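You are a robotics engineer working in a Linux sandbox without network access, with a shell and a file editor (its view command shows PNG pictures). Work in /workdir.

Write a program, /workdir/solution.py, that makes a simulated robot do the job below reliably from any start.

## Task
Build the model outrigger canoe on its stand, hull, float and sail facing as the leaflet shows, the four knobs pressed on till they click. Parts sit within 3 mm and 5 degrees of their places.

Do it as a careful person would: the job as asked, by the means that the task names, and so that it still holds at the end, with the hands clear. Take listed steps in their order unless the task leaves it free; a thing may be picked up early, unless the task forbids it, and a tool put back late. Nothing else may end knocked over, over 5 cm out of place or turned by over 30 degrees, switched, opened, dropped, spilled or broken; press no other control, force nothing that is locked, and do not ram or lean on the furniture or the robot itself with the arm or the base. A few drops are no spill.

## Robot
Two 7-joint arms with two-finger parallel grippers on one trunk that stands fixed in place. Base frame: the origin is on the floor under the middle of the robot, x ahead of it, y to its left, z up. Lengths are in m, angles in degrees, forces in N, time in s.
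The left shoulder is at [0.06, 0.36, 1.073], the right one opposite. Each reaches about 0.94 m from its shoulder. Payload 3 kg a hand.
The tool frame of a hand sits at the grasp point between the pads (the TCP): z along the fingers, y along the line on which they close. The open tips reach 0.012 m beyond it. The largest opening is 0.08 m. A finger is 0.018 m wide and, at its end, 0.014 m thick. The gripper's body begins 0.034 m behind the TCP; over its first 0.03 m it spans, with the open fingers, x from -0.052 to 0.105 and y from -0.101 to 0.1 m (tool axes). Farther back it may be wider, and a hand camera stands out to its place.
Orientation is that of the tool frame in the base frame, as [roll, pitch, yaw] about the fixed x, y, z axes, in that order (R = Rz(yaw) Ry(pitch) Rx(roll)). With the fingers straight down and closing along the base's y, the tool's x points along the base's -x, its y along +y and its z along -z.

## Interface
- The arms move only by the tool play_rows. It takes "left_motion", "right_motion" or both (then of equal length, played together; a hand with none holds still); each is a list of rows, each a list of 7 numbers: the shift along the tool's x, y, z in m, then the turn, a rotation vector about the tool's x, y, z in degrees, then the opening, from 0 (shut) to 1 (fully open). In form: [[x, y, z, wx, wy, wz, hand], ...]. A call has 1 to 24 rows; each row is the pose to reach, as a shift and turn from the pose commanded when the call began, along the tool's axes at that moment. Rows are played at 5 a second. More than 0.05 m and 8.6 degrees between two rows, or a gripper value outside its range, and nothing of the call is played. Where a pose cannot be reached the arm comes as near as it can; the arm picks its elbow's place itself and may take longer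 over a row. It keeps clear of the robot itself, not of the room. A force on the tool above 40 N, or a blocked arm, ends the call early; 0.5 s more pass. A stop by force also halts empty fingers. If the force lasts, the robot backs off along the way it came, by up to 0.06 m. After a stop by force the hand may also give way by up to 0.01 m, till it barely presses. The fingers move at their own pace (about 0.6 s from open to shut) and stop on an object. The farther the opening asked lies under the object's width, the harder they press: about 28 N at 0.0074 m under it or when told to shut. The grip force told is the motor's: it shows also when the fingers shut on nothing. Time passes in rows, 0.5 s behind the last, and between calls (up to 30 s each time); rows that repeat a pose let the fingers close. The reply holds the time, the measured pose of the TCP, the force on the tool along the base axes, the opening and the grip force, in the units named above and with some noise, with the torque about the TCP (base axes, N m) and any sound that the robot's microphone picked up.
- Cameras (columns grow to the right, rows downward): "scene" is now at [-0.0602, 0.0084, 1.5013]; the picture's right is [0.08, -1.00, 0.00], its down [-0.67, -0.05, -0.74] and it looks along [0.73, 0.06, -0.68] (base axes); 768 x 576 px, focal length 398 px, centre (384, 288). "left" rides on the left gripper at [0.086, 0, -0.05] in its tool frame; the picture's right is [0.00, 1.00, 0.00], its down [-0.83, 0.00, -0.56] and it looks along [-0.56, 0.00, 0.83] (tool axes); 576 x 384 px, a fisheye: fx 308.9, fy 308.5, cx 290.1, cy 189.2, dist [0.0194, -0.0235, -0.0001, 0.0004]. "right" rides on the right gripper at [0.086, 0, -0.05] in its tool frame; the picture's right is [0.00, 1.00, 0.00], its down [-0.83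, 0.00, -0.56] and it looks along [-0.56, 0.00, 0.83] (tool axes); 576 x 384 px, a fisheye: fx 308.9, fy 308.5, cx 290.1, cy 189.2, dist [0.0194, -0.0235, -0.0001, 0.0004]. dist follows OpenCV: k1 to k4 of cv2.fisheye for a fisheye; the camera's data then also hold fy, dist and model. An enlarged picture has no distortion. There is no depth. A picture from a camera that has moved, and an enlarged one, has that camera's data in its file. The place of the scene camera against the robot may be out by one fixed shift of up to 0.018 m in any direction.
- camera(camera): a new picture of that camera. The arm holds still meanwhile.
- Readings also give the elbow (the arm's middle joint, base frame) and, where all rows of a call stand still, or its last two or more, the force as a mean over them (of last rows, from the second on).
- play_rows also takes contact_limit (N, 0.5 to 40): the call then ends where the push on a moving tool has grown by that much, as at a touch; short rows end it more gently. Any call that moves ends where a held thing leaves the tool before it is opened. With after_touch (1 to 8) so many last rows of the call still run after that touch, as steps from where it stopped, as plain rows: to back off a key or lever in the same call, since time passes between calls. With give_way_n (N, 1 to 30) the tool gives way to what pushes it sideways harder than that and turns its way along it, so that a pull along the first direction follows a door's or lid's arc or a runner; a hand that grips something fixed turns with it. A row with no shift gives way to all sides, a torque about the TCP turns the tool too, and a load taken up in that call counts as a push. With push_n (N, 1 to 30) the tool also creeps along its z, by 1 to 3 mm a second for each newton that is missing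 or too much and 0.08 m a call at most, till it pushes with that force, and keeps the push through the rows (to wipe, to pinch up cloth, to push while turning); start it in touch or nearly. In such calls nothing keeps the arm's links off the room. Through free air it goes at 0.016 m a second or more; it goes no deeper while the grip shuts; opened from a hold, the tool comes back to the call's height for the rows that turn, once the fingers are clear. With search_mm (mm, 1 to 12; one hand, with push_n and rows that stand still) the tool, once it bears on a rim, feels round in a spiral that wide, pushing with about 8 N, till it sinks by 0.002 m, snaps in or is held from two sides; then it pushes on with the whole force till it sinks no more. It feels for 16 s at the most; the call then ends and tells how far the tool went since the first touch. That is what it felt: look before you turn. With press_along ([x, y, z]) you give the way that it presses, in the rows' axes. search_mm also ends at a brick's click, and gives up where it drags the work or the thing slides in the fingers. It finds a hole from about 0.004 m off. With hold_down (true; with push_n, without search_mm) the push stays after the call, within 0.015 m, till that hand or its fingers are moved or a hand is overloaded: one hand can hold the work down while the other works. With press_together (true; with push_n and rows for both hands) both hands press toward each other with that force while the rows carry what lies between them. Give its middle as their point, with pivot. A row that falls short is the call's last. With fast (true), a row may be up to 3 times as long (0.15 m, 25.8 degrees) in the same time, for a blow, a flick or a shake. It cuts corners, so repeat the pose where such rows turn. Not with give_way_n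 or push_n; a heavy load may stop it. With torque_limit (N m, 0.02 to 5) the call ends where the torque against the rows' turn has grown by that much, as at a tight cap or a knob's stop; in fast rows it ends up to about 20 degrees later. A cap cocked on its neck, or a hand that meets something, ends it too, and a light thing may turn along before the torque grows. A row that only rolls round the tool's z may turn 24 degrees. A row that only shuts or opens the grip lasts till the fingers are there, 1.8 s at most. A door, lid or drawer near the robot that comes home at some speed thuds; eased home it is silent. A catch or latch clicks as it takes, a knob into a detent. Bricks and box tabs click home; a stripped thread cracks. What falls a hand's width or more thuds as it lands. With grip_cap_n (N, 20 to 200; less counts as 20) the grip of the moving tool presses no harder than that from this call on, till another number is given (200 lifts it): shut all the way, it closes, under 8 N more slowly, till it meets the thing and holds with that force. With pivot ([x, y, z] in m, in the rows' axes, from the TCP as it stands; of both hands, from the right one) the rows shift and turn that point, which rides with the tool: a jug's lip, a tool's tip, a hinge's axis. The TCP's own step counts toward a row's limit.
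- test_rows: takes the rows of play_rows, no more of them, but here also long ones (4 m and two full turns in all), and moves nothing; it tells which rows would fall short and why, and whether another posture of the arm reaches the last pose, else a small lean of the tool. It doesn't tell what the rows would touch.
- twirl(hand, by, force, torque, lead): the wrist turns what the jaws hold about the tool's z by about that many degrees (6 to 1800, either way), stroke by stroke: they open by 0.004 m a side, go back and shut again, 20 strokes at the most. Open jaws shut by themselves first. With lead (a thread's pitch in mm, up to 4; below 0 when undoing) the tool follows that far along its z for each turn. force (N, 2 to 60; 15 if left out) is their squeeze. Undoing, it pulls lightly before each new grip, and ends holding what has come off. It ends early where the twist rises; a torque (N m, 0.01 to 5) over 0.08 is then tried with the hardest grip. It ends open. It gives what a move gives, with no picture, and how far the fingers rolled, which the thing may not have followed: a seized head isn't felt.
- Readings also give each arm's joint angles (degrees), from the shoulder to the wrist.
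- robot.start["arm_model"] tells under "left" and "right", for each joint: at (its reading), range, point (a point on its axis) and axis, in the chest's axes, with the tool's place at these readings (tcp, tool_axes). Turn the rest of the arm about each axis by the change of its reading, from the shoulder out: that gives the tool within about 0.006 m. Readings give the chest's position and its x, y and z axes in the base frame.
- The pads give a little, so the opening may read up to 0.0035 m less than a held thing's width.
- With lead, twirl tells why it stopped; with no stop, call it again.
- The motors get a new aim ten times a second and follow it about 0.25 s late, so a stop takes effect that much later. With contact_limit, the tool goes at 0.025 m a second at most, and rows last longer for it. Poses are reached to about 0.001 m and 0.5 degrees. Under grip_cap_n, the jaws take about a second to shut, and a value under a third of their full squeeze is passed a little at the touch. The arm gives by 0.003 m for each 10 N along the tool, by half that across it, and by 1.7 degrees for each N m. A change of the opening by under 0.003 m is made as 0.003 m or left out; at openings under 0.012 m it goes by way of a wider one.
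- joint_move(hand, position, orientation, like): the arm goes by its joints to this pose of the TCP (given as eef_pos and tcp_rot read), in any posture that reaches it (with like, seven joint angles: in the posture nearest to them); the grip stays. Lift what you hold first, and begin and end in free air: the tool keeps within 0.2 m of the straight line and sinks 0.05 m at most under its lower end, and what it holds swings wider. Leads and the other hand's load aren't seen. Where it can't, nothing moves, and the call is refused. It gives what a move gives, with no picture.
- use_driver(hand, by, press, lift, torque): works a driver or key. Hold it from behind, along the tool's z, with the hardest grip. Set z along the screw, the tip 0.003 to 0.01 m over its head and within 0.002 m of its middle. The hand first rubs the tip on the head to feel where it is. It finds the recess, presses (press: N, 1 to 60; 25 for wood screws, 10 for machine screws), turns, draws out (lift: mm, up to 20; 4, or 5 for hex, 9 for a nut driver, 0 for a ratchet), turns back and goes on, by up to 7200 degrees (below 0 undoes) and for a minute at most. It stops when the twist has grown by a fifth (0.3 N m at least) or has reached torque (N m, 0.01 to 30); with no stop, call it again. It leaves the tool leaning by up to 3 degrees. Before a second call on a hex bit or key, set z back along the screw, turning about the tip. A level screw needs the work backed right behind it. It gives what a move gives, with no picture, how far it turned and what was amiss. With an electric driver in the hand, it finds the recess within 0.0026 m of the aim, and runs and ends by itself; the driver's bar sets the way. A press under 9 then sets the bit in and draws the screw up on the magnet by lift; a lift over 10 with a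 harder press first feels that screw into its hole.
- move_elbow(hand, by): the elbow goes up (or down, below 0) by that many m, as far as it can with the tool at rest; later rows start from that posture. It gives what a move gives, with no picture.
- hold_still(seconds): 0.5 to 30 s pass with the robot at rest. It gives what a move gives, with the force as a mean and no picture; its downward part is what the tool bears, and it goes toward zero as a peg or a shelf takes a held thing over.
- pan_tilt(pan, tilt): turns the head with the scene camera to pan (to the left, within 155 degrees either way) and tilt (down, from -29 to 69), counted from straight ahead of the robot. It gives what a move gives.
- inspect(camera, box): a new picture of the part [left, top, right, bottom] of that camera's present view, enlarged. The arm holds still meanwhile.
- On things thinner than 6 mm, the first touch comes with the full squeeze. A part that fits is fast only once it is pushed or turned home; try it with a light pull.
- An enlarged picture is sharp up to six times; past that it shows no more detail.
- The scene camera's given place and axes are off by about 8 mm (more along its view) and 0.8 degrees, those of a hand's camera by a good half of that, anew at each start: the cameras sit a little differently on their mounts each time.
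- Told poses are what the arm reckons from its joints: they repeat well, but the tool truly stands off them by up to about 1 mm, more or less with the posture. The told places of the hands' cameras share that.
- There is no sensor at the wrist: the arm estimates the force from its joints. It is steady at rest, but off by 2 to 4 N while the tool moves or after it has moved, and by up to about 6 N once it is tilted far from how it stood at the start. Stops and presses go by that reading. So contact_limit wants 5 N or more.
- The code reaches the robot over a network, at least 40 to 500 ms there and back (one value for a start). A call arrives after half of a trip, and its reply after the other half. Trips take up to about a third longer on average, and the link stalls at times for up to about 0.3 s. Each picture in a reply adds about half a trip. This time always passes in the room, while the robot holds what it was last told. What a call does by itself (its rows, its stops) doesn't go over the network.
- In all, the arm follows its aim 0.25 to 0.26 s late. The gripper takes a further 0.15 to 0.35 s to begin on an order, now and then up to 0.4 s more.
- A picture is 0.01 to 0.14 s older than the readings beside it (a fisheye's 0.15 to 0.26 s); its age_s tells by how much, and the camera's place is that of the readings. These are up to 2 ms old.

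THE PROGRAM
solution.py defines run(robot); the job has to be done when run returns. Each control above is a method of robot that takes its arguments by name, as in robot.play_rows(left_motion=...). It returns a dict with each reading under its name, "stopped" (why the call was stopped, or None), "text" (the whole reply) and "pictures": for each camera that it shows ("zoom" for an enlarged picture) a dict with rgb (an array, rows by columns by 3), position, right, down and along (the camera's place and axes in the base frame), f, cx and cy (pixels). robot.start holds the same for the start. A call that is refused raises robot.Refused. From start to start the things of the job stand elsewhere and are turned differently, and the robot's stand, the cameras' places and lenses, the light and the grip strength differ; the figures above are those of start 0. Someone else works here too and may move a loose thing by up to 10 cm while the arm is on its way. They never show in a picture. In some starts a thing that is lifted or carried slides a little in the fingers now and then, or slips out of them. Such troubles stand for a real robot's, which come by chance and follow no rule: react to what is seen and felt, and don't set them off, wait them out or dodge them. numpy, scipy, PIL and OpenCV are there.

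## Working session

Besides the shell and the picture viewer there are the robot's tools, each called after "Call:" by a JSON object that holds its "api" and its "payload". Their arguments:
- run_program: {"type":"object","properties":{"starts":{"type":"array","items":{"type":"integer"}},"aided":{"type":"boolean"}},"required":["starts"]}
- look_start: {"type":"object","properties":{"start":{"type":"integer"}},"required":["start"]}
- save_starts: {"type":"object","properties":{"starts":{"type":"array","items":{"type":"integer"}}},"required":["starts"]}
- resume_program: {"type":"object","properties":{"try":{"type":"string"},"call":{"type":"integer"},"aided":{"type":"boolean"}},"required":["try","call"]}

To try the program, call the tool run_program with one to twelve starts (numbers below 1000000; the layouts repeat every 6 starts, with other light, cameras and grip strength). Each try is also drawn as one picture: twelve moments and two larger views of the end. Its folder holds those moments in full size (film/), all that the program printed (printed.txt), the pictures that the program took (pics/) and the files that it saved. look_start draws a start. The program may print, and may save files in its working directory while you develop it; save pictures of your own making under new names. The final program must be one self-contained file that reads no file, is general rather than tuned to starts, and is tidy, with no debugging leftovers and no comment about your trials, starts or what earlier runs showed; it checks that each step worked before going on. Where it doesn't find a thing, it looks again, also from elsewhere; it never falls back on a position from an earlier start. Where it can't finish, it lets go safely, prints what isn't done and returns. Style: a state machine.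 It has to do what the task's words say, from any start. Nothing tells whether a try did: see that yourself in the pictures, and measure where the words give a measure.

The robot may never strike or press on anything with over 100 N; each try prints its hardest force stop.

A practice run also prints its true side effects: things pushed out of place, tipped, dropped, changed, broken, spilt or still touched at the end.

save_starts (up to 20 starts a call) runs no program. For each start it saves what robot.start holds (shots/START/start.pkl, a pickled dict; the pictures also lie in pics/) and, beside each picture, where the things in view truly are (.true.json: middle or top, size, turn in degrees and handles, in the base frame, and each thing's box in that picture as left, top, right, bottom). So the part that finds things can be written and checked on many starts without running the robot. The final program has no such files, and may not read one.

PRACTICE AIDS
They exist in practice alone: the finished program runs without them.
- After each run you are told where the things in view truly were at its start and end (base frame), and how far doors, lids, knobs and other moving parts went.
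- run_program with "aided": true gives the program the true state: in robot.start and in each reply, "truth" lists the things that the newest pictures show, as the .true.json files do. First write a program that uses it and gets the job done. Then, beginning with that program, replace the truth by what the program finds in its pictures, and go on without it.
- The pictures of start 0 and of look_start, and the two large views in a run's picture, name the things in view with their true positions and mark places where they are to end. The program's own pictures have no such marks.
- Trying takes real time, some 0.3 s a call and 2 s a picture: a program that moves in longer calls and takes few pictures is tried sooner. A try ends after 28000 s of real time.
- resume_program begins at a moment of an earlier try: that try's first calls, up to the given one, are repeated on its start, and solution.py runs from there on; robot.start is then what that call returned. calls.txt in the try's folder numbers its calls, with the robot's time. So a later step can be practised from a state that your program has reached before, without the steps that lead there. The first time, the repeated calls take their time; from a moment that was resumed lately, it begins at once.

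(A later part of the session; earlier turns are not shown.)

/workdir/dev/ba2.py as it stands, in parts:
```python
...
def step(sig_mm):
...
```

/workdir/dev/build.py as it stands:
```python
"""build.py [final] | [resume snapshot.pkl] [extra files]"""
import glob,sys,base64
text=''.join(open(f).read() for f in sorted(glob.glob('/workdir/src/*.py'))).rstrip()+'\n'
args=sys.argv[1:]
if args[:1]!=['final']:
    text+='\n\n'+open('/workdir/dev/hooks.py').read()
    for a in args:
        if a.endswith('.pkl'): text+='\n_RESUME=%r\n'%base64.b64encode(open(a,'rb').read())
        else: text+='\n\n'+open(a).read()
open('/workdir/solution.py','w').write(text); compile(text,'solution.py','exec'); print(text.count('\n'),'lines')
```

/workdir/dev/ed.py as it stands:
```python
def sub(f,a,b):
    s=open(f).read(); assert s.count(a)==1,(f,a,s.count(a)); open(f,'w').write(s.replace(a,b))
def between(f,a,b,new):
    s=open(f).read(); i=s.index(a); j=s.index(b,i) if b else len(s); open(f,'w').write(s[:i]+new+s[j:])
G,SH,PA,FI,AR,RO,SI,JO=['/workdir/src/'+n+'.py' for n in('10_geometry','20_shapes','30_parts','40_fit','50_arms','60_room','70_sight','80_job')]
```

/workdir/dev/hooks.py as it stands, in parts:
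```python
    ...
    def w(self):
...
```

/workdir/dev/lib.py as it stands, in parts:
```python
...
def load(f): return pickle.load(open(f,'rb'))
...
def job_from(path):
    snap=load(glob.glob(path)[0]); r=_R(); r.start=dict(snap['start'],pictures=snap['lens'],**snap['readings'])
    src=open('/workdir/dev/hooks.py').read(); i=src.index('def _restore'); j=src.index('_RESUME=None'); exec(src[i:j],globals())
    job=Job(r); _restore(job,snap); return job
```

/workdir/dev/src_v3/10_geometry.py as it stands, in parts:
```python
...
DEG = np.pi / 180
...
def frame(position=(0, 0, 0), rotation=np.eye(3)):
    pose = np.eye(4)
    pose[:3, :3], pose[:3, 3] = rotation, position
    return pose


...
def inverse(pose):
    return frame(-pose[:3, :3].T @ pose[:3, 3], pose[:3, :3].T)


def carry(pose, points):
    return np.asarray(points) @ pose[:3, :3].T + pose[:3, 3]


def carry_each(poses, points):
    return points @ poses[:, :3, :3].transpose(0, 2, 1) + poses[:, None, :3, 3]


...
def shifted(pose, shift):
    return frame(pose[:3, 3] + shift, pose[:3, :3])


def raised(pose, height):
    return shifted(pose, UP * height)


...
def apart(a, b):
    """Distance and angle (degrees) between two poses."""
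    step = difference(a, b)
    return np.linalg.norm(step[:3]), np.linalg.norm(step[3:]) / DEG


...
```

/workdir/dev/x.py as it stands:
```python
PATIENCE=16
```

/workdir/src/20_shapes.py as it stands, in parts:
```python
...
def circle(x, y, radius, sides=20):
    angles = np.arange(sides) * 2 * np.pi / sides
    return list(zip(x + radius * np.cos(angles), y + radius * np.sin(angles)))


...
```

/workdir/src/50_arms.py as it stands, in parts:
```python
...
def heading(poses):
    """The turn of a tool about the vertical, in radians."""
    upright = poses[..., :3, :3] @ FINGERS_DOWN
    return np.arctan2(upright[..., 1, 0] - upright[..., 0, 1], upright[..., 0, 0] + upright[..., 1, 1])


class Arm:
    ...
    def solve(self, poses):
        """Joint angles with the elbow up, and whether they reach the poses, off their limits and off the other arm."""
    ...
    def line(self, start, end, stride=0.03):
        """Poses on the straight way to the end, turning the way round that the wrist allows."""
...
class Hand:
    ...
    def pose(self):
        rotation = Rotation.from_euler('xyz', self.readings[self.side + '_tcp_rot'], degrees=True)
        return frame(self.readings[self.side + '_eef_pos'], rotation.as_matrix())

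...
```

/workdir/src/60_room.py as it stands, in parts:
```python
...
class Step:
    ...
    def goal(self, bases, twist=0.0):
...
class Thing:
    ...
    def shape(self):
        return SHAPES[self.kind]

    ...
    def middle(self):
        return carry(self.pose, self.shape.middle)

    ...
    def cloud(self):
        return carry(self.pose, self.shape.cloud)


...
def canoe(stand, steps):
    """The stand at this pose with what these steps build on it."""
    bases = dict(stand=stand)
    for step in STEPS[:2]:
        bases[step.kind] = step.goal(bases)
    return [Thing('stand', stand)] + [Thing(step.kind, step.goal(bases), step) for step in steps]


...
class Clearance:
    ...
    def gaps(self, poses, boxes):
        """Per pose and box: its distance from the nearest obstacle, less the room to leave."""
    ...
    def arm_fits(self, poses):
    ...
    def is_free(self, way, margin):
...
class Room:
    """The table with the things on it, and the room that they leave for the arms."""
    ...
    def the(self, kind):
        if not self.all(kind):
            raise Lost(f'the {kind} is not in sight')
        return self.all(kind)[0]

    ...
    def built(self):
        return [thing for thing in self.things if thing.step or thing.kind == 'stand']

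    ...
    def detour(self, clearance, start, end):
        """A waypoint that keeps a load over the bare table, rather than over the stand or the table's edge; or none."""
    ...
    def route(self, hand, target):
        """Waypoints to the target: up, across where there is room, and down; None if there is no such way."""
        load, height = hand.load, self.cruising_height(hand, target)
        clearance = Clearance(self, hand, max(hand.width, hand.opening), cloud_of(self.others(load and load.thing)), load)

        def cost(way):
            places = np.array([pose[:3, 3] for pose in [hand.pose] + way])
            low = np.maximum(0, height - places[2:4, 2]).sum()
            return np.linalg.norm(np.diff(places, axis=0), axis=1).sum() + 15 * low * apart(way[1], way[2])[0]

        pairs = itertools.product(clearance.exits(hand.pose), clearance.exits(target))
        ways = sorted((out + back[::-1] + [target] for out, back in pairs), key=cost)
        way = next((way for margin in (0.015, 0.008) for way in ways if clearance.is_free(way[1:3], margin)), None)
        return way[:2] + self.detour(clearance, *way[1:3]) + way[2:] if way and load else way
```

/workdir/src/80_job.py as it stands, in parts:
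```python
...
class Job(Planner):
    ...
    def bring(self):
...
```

```bash
cd /workdir && cat > /tmp/e.py <<'E'
exec(open('/workdir/dev/ed.py').read())
between(RO,'''    def detour(self, clearance, start, end):''','''    def route(self''','''    def detour(self, clearance, start, end):
        """Waypoints that keep a load over the bare table, off its edge and off the narrow gaps of the canoe."""
        back = inverse(self.the('stand').pose)

        def cost(vias):
            corners = np.array([start, *vias, end])[:, :3, 3]
            points = np.linspace(corners[:-1], corners[1:], 30)
            along, across = np.abs(carry(back, points)).T[:2]
            risk = 3 * ((along < 0.14) & (across < 0.09)) + 7 * ((along < 0.11) & (across < 0.06))
            risk += 10 * (points.T[0] < self.front + 0.035)
            return np.linalg.norm(np.diff(corners, axis=0), axis=1) @ (1 + risk.mean(1))

        grid = itertools.product(clearance.arm.line(start, end)[::-2], np.arange(self.front + 0.05, 0.82, 0.02),
                                 (start[2, 3], end[2, 3]))
        vias = np.array([frame((x, pose[1, 3], z), pose[:3, :3]) for pose, x, z in grid])
        ways = [way for via in vias[clearance.arm.solve(vias)[1]]
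                for way in ([via], [shifted(start, (via - start)[:3, 3] * (1, 0, 1)), via])]
        ways = sorted((way for way in ways if cost(way) < cost([]) - 0.1), key=cost)
        return next((way for way in ways[:50] if clearance.is_free([start, *way, end], 0.012)), [])

''')
E
python3 /tmp/e.py && cat > /tmp/a.py <<'E'
exec(open('/workdir/dev/lib.py').read())
ims=[]
for run in ('038_start25','038_start26'):
  im=np.full((400,900,3),255,np.uint8); P=lambda p:(int((0.55-p[1])*1000),int((0.9-p[0])*1000))
  for k,f in enumerate(sorted(glob.glob(f'runs/{run}/*bring.pkl'))[1:]):
    J=job_from(f); h=J.hand; t0=time.time(); tg=raised(J.goal(),J.step.depth+.02)@inverse(h.load.in_tool); w=[h.pose]+J.room.route(h,tg)
    if 'knob' in J.step.name: print(J.step.name,h.side,[int(p[2,3]*1e3) for p in w],round(time.time()-t0,1))
    col=dict(float=(200,150,0),cover=(220,220,0),seat=(0,160,160),boom=(120,60,0),knob=(255,0,0),sail=(0,0,255))[J.step.kind]
    cv2.polylines(im,[np.array([P(p[:3,3]) for p in w])],False,col,2)
  for t in J.room.built():
    for p in t.cloud[::2]: cv2.circle(im,P(p),0,(170,170,170) if t.kind=='stand' else (0,0,0),-1)
  ims.append(im)
grid(ims,1)
E
export OMP_NUM_THREADS=1 OPENBLAS_NUM_THREADS=1; python3 /tmp/a.py
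```

```text
bow knob of the hull right [773, 838, 838, 875, 875, 875, 875, 855] 2.9
stern knob of the hull right [772, 772, 812, 874, 874, 854] 5.2
bow knob of the float right [773, 813, 813, 854, 854, 854] 1.4
stern knob of the float right [775, 815, 895, 856, 856, 856, 856, 856] 2.3
bow knob of the hull right [773, 868, 868, 894, 894, 894, 854] 2.3
stern knob of the hull right [772, 867, 867, 874, 874, 874, 854] 2.4
bow knob of the float right [773, 838, 838, 854, 854, 854] 1.5
stern knob of the float right [773, 838, 838, 874, 874, 854] 2.4
```

View /workdir/pics/m.png

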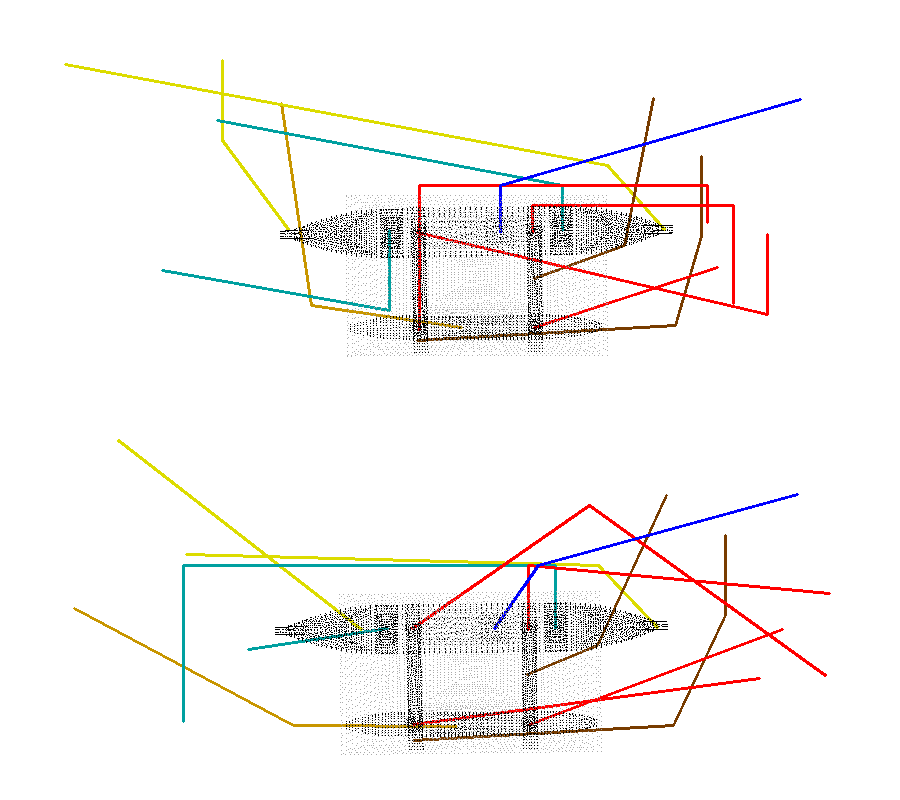

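```bash
cd /workdir && cat > /tmp/e.py <<'E'
exec(open('/workdir/dev/ed.py').read())
between(RO,'''        back = inverse(self.the('stand').pose)

        def cost(vias):''','''        grid = itertools.product(clearance''','''        back, load = inverse(self.the('stand').pose), clearance.load

        def cost(vias):
            corners = carry_each(np.array([start, *vias, end]) @ load.in_tool, load.thing.shape.middle[None])[:, 0]
            points = np.linspace(corners[:-1], corners[1:], 30)
            along, across, _ = carry(back, points).T
            risk = np.select([(np.abs(along) < 0.13) & (across < 0.06), points.T[0] < self.front + 0.05,
                              (np.abs(along) < 0.15) & (across < 0.09)], [10, 10, 3])
            return np.linalg.norm(np.diff(corners, axis=0), axis=1) @ (1 + risk.mean(1))

''')
sub(RO,'''        return way[:2] + self.detour(clearance, *way[1:3]) + way[2:] if way and load else way
''','''        if way and load and load.thing.kind != 'hull':
            way[2:2] = self.detour(clearance, *way[1:3])
        return way
''')
E
python3 /tmp/e.py; export OMP_NUM_THREADS=1 OPENBLAS_NUM_THREADS=1; python3 /tmp/a.py >/dev/null; ls runs/041_start2/*choose.pkl | tail -1; ls runs/041_start5/*choose.pkl | sed -n 3,5p;  python3 dev/build.py $(ls runs/041_start2/*choose.pkl | tail -1) dev/x.py
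```

```text
runs/041_start2/s0325_choose.pkl
runs/041_start5/s0141_choose.pkl
runs/041_start5/s0197_choose.pkl
runs/041_start5/s0248_choose.pkl
2416 lines
```

View /workdir/pics/m.png

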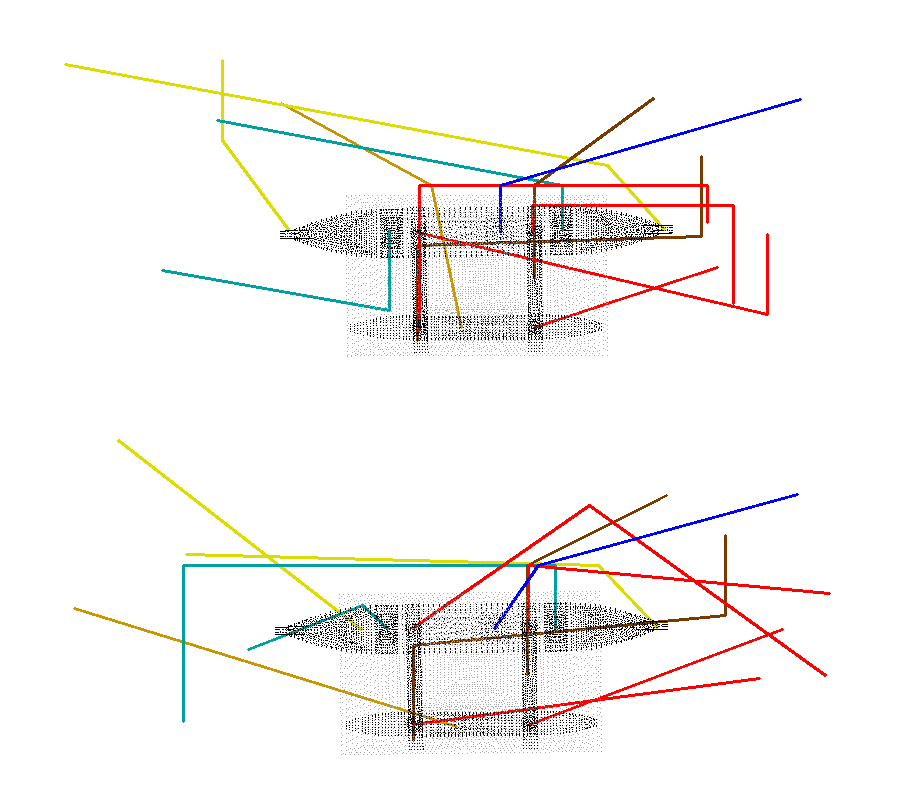

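```bash
cd /workdir && cat > /tmp/e.py <<'E'
exec(open('/workdir/dev/ed.py').read())
between(RO,'''    def detour(self, clearance, start, end):''','''        grid = itertools.product(clearance''','''    def toll(self, way, load):
        """The length of a way; for a load, what runs over the canoe's narrow gaps or the table's edge counts more."""
        corners = np.array(way)[:, :3, 3] if load is None else carry_each(way @ load.in_tool, [load.thing.shape.middle])[:, 0]
        lengths = np.linalg.norm(np.diff(corners, axis=0), axis=1)
        if load is None or load.thing.kind == 'hull':
            return lengths.sum()
        points = np.linspace(corners[:-1], corners[1:], 30)
        along, across, _ = carry(inverse(self.the('stand').pose), points).T
        risk = np.select([(np.abs(along) < 0.13) & (across < 0.06), points.T[0] < self.front + 0.05,
                          (np.abs(along) < 0.15) & (across < 0.09)], [10, 10, 3])
        return lengths @ (1 + risk.mean(1))

    def detour(self, clearance, start, end):
        """Waypoints that lower the toll on the way across; or none."""
''')
sub(RO,'''        ways = sorted((way for way in ways if cost(way) < cost([]) - 0.1), key=cost)
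        return next((way for way in ways[:50] if clearance.is_free([start, *way, end], 0.012)), [])
''','''        direct, *tolls = (self.toll([start, *way, end], clearance.load) for way in [[]] + ways)
        ways = [ways[index] for index in np.argsort(tolls)[:50] if tolls[index] < direct - 0.1]
        return next((way for way in ways if clearance.is_free([start, *way, end], 0.012)), [])
''')
sub(RO,'''            places = np.array([pose[:3, 3] for pose in [hand.pose] + way])
            low = np.maximum(0, height - places[2:4, 2]).sum()
            return np.linalg.norm(np.diff(places, axis=0), axis=1).sum() + 15 * low * apart(way[1], way[2])[0]
''','''            low, across = sum(max(0, height - pose[2, 3]) for pose in way[1:3]), self.toll(way[1:3], None)
            return self.toll([hand.pose] + way[:2], load) + across * (1 + 15 * low) + self.toll(way[2:], load)
''')
sub(RO,"if way and load and load.thing.kind != 'hull':","if way and load:")
sub(RO,'''        corners = np.array(way)[:, :3, 3] if load is None else carry_each(way @ load.in_tool, [load.thing.shape.middle])[:, 0]
''','''        point = carry(load.in_tool, load.thing.shape.middle) if load else np.zeros(3)
        corners = np.array([carry(pose, point) for pose in way])
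''')
E
python3 /tmp/e.py; export OMP_NUM_THREADS=1 OPENBLAS_NUM_THREADS=1; python3 /tmp/a.py | cut -c1-100; python3 dev/build.py runs/041_start2/s0325_choose.pkl dev/x.py
```

```text
bow knob of the hull right [773, 868, 868, 855, 855, 855] 3.1
stern knob of the hull right [772, 912, 912, 854, 854, 854, 854] 2.2
bow knob of the float right [773, 813, 813, 854, 854, 854] 1.5
stern knob of the float right [775, 815, 895, 856, 856, 856, 856, 856] 2.2
bow knob of the hull right [773, 913, 913, 854, 854, 854, 854] 2.1
stern knob of the hull right [772, 912, 912, 854, 854, 854, 854] 1.9
bow knob of the float right [773, 838, 838, 854, 854, 854] 1.5
stern knob of the float right [773, 868, 868, 868, 854, 854, 854] 2.0
2419 lines
```

Call:
{"api": "resume_program", "payload": {"try": "041_start2", "call": 325}}

```text
start 2: the program ran to its end; ended at 1369 s after 565 calls; force stops 0; side effects: none; picture: runs/042_start2/film.png
truly, at the start (base frame, m): canoe stand middle [0.812, 0.076, 0.751], turned -86.0 degrees; canoe hull middle [0.673, 0.027, 0.772], turned -91.0 degrees; outrigger float middle [0.95, 0.273, 0.772], turned 5.0 degrees; canoe sail middle [0.861, -0.255, 0.859], turned 171.0 degrees; deck cover middle [0.785, 0.361, 0.763], turned 176.0 degrees; canoe seat middle [0.649, 0.298, 0.749], turned -108.0 degrees; cross boom middle [0.805, -0.115, 0.745], turned -2.0 degrees; deck cover middle [0.894, 0.451, 0.763], turned 29.0 degrees; canoe seat middle [0.66, 0.367, 0.749], turned -65.0 degrees; cross boom middle [0.828, -0.168, 0.745], turned 6.0 degrees; boom knob middle [0.623, -0.209, 0.747], turned -152.0 degrees; boom knob middle [0.708, -0.278, 0.747], turned -169.0 degrees; boom knob middle [0.613, -0.061, 0.747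], turned -162.0 degrees; boom knob middle [0.672, -0.231, 0.747], turned 158.0 degrees
truly, at the end (base frame, m): canoe stand middle [0.812, 0.076, 0.751], turned -90.0 degrees; canoe hull middle [0.856, 0.076, 0.789], turned -90.0 degrees; outrigger float middle [0.761, 0.076, 0.789], turned -90.0 degrees; canoe sail middle [0.857, 0.114, 0.889], turned -90.0 degrees; deck cover middle [0.856, -0.071, 0.826], turned -91.0 degrees; canoe seat middle [0.856, 0.161, 0.802], turned 90.0 degrees; cross boom middle [0.809, 0.019, 0.808], turned 0.0 degrees; deck cover middle [0.855, 0.224, 0.826], turned 91.0 degrees; canoe seat middle [0.856, -0.009, 0.802], turned -90.0 degrees; cross boom middle [0.808, 0.134, 0.808], turned 1.0 degrees; boom knob middle [0.762, 0.018, 0.821], turned -124.0 degrees; boom knob middle [0.856, 0.134, 0.821], turned -135.0 degrees; boom knob middle [0.857, 0.018, 0.821], turned -165.0 degrees; boom knob middle [0.761, 0.134, 0.821], turned 164.0 degrees
The canoe is built.
```

```bash
cd /workdir && cat > /tmp/e.py <<'E'
exec(open('/workdir/dev/ed.py').read())
sub(RO,'''        if way and load:
            way[2:2] = self.detour(clearance, *way[1:3])
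        return way
''','''        for option in [ways[0], way] if way and load else []:
            vias = self.detour(clearance, *option[1:3])
            if vias:
                return option[:2] + vias + option[2:]
        return way
''')
E
python3 /tmp/e.py; export OMP_NUM_THREADS=1 OPENBLAS_NUM_THREADS=1; python3 /tmp/a.py | cut -c1-100; python3 dev/build.py runs/041_start5/s0197_choose.pkl dev/x.py
```

```text
bow knob of the hull right [773, 868, 868, 855, 855, 855] 4.3
stern knob of the hull right [772, 912, 912, 854, 854, 854, 854] 4.0
bow knob of the float right [773, 813, 813, 854, 854, 854] 1.2
stern knob of the float right [775, 815, 895, 856, 856, 856, 856, 856] 4.9
bow knob of the hull right [773, 913, 913, 854, 854, 854, 854] 4.0
stern knob of the hull right [772, 912, 912, 854, 854, 854, 854] 4.4
bow knob of the float right [773, 838, 838, 854, 854, 854] 1.3
stern knob of the float right [773, 868, 868, 868, 854, 854, 854] 2.7
2421 lines
```

Call:
{"api": "resume_program", "payload": {"try": "041_start5", "call": 200}}

```text
start 5: the program ran to its end; ended at 1189 s after 533 calls; force stops 0; side effects: none; picture: runs/043_start5/film.png
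truly, at the start (base frame, m): canoe stand middle [0.806, 0.091, 0.751], turned -96.0 degrees; canoe hull middle [0.654, 0.05, 0.772], turned -95.0 degrees; outrigger float middle [0.806, 0.269, 0.772], turned 2.0 degrees; canoe sail middle [0.859, -0.279, 0.859], turned -175.0 degrees; deck cover middle [0.792, 0.344, 0.763], turned 170.0 degrees; canoe seat middle [0.631, 0.345, 0.749], turned -79.0 degrees; cross boom middle [0.801, -0.088, 0.745], turned 0.0 degrees; deck cover middle [0.804, 0.452, 0.763], turned 34.0 degrees; canoe seat middle [0.668, 0.4, 0.749], turned -81.0 degrees; cross boom middle [0.855, -0.143, 0.745], turned 6.0 degrees; boom knob middle [0.755, -0.181, 0.747], turned -156.0 degrees; boom knob middle [0.629, -0.207, 0.747], turned 170.0 degrees; boom knob middle [0.807, -0.208, 0.747], turned -161.0 degrees; boom knob middle [0.673, -0.229, 0.747], turned 167.0 degrees; mast holder middle [0.798, -0.285, 0.756], turned -175.0 degrees
truly, at the end (base frame, m): canoe stand middle [0.803, 0.089, 0.751], turned -90.0 degrees; canoe hull middle [0.847, 0.088, 0.789], turned -90.0 degrees; outrigger float middle [0.752, 0.089, 0.789], turned -90.0 degrees; canoe sail middle [0.847, 0.126, 0.889], turned -90.0 degrees; deck cover middle [0.847, 0.236, 0.826], turned 91.0 degrees; canoe seat middle [0.846, 0.004, 0.802], turned -90.0 degrees; cross boom middle [0.799, 0.031, 0.808], turned 0.0 degrees; deck cover middle [0.845, -0.059, 0.826], turned -92.0 degrees; canoe seat middle [0.847, 0.173, 0.802], turned 90.0 degrees; cross boom middle [0.8, 0.146, 0.808], turned 0.0 degrees; boom knob middle [0.752, 0.031, 0.821], turned -102.0 degrees; boom knob middle [0.848, 0.146, 0.821], turned 172.0 degrees; boom knob middle [0.753, 0.147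, 0.821], turned -96.0 degrees; boom knob middle [0.847, 0.03, 0.821], turned 179.0 degrees
The canoe is built.
```

```bash
cd /workdir && cat > /tmp/b.py <<'E'
exec(open('/workdir/dev/lib.py').read())
f=sorted(glob.glob(f'runs/038_start26/*bring.pkl'))[8]; J=job_from(f); h=J.hand; print(J.step.name)
_d=Room.detour
def d(s,c,a,b):
    print('detour',(a[:3,3]*1e3).round(),(b[:3,3]*1e3).round(),heading(a)/DEG,heading(b)/DEG,s.toll([a,b],c.load)); _f=c.is_free; n=[0]
    def fr(w,m):
        r=_f(w,m); n[0]+=1
        if n[0]<7 or r:
            poses=w[:1]+[p for a,b in zip(w,w[1:]) for p in c.arm.line(a,b,0.02)]; g=c.gaps(poses,c.boxes).min(1)
            print('  ',[(p[:3,3]*1e3).round().astype(int).tolist() for p in w[1:-1]],r,round(s.toll(w,c.load),2),round(g.min()*1e3),(poses[g.argmin()][:3,3]*1e3).round(),c.arm_fits(poses))
        return r
    c.is_free=fr; r=_d(s,c,a,b); c.is_free=_f; return r
Room.detour=d
tg=raised(J.goal(),J.step.depth+.02)@inverse(h.load.in_tool); w=J.room.route(h,tg)
E
python3 /tmp/b.py
```

```text
bow knob of the hull
detour [ 706. -279.  793.] [670.  22. 855.] 2.3000000000000167 30.341117929247112 1.093160350459603
   [[734, 22, 855]] False 0.63 -3 [ 713. -204.  809.] True
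   [[754, 22, 855]] False 0.66 -1 [ 718. -204.  809.] True
   [[754, -33, 855]] False 0.67 2 [ 721. -203.  812.] True
   [[774, -33, 855]] False 0.68 -3 [ 740. -156.  824.] True
   [[734, -33, 855]] False 0.68 -3 [ 715. -203.  812.] True
   [[734, -279, 855], [734, 22, 855]] False 0.69 3 [ 734. -204.  855.] True
detour [ 706. -279.  913.] [670.  22. 855.] 2.3000000000000167 30.341117929247112 1.0910243579251415
   [[734, 22, 855]] True 0.63 15 [ 706. -279.  913.] True
```

```bash
cd /workdir && python3 dev/build.py
```

```text
2416 lines
```

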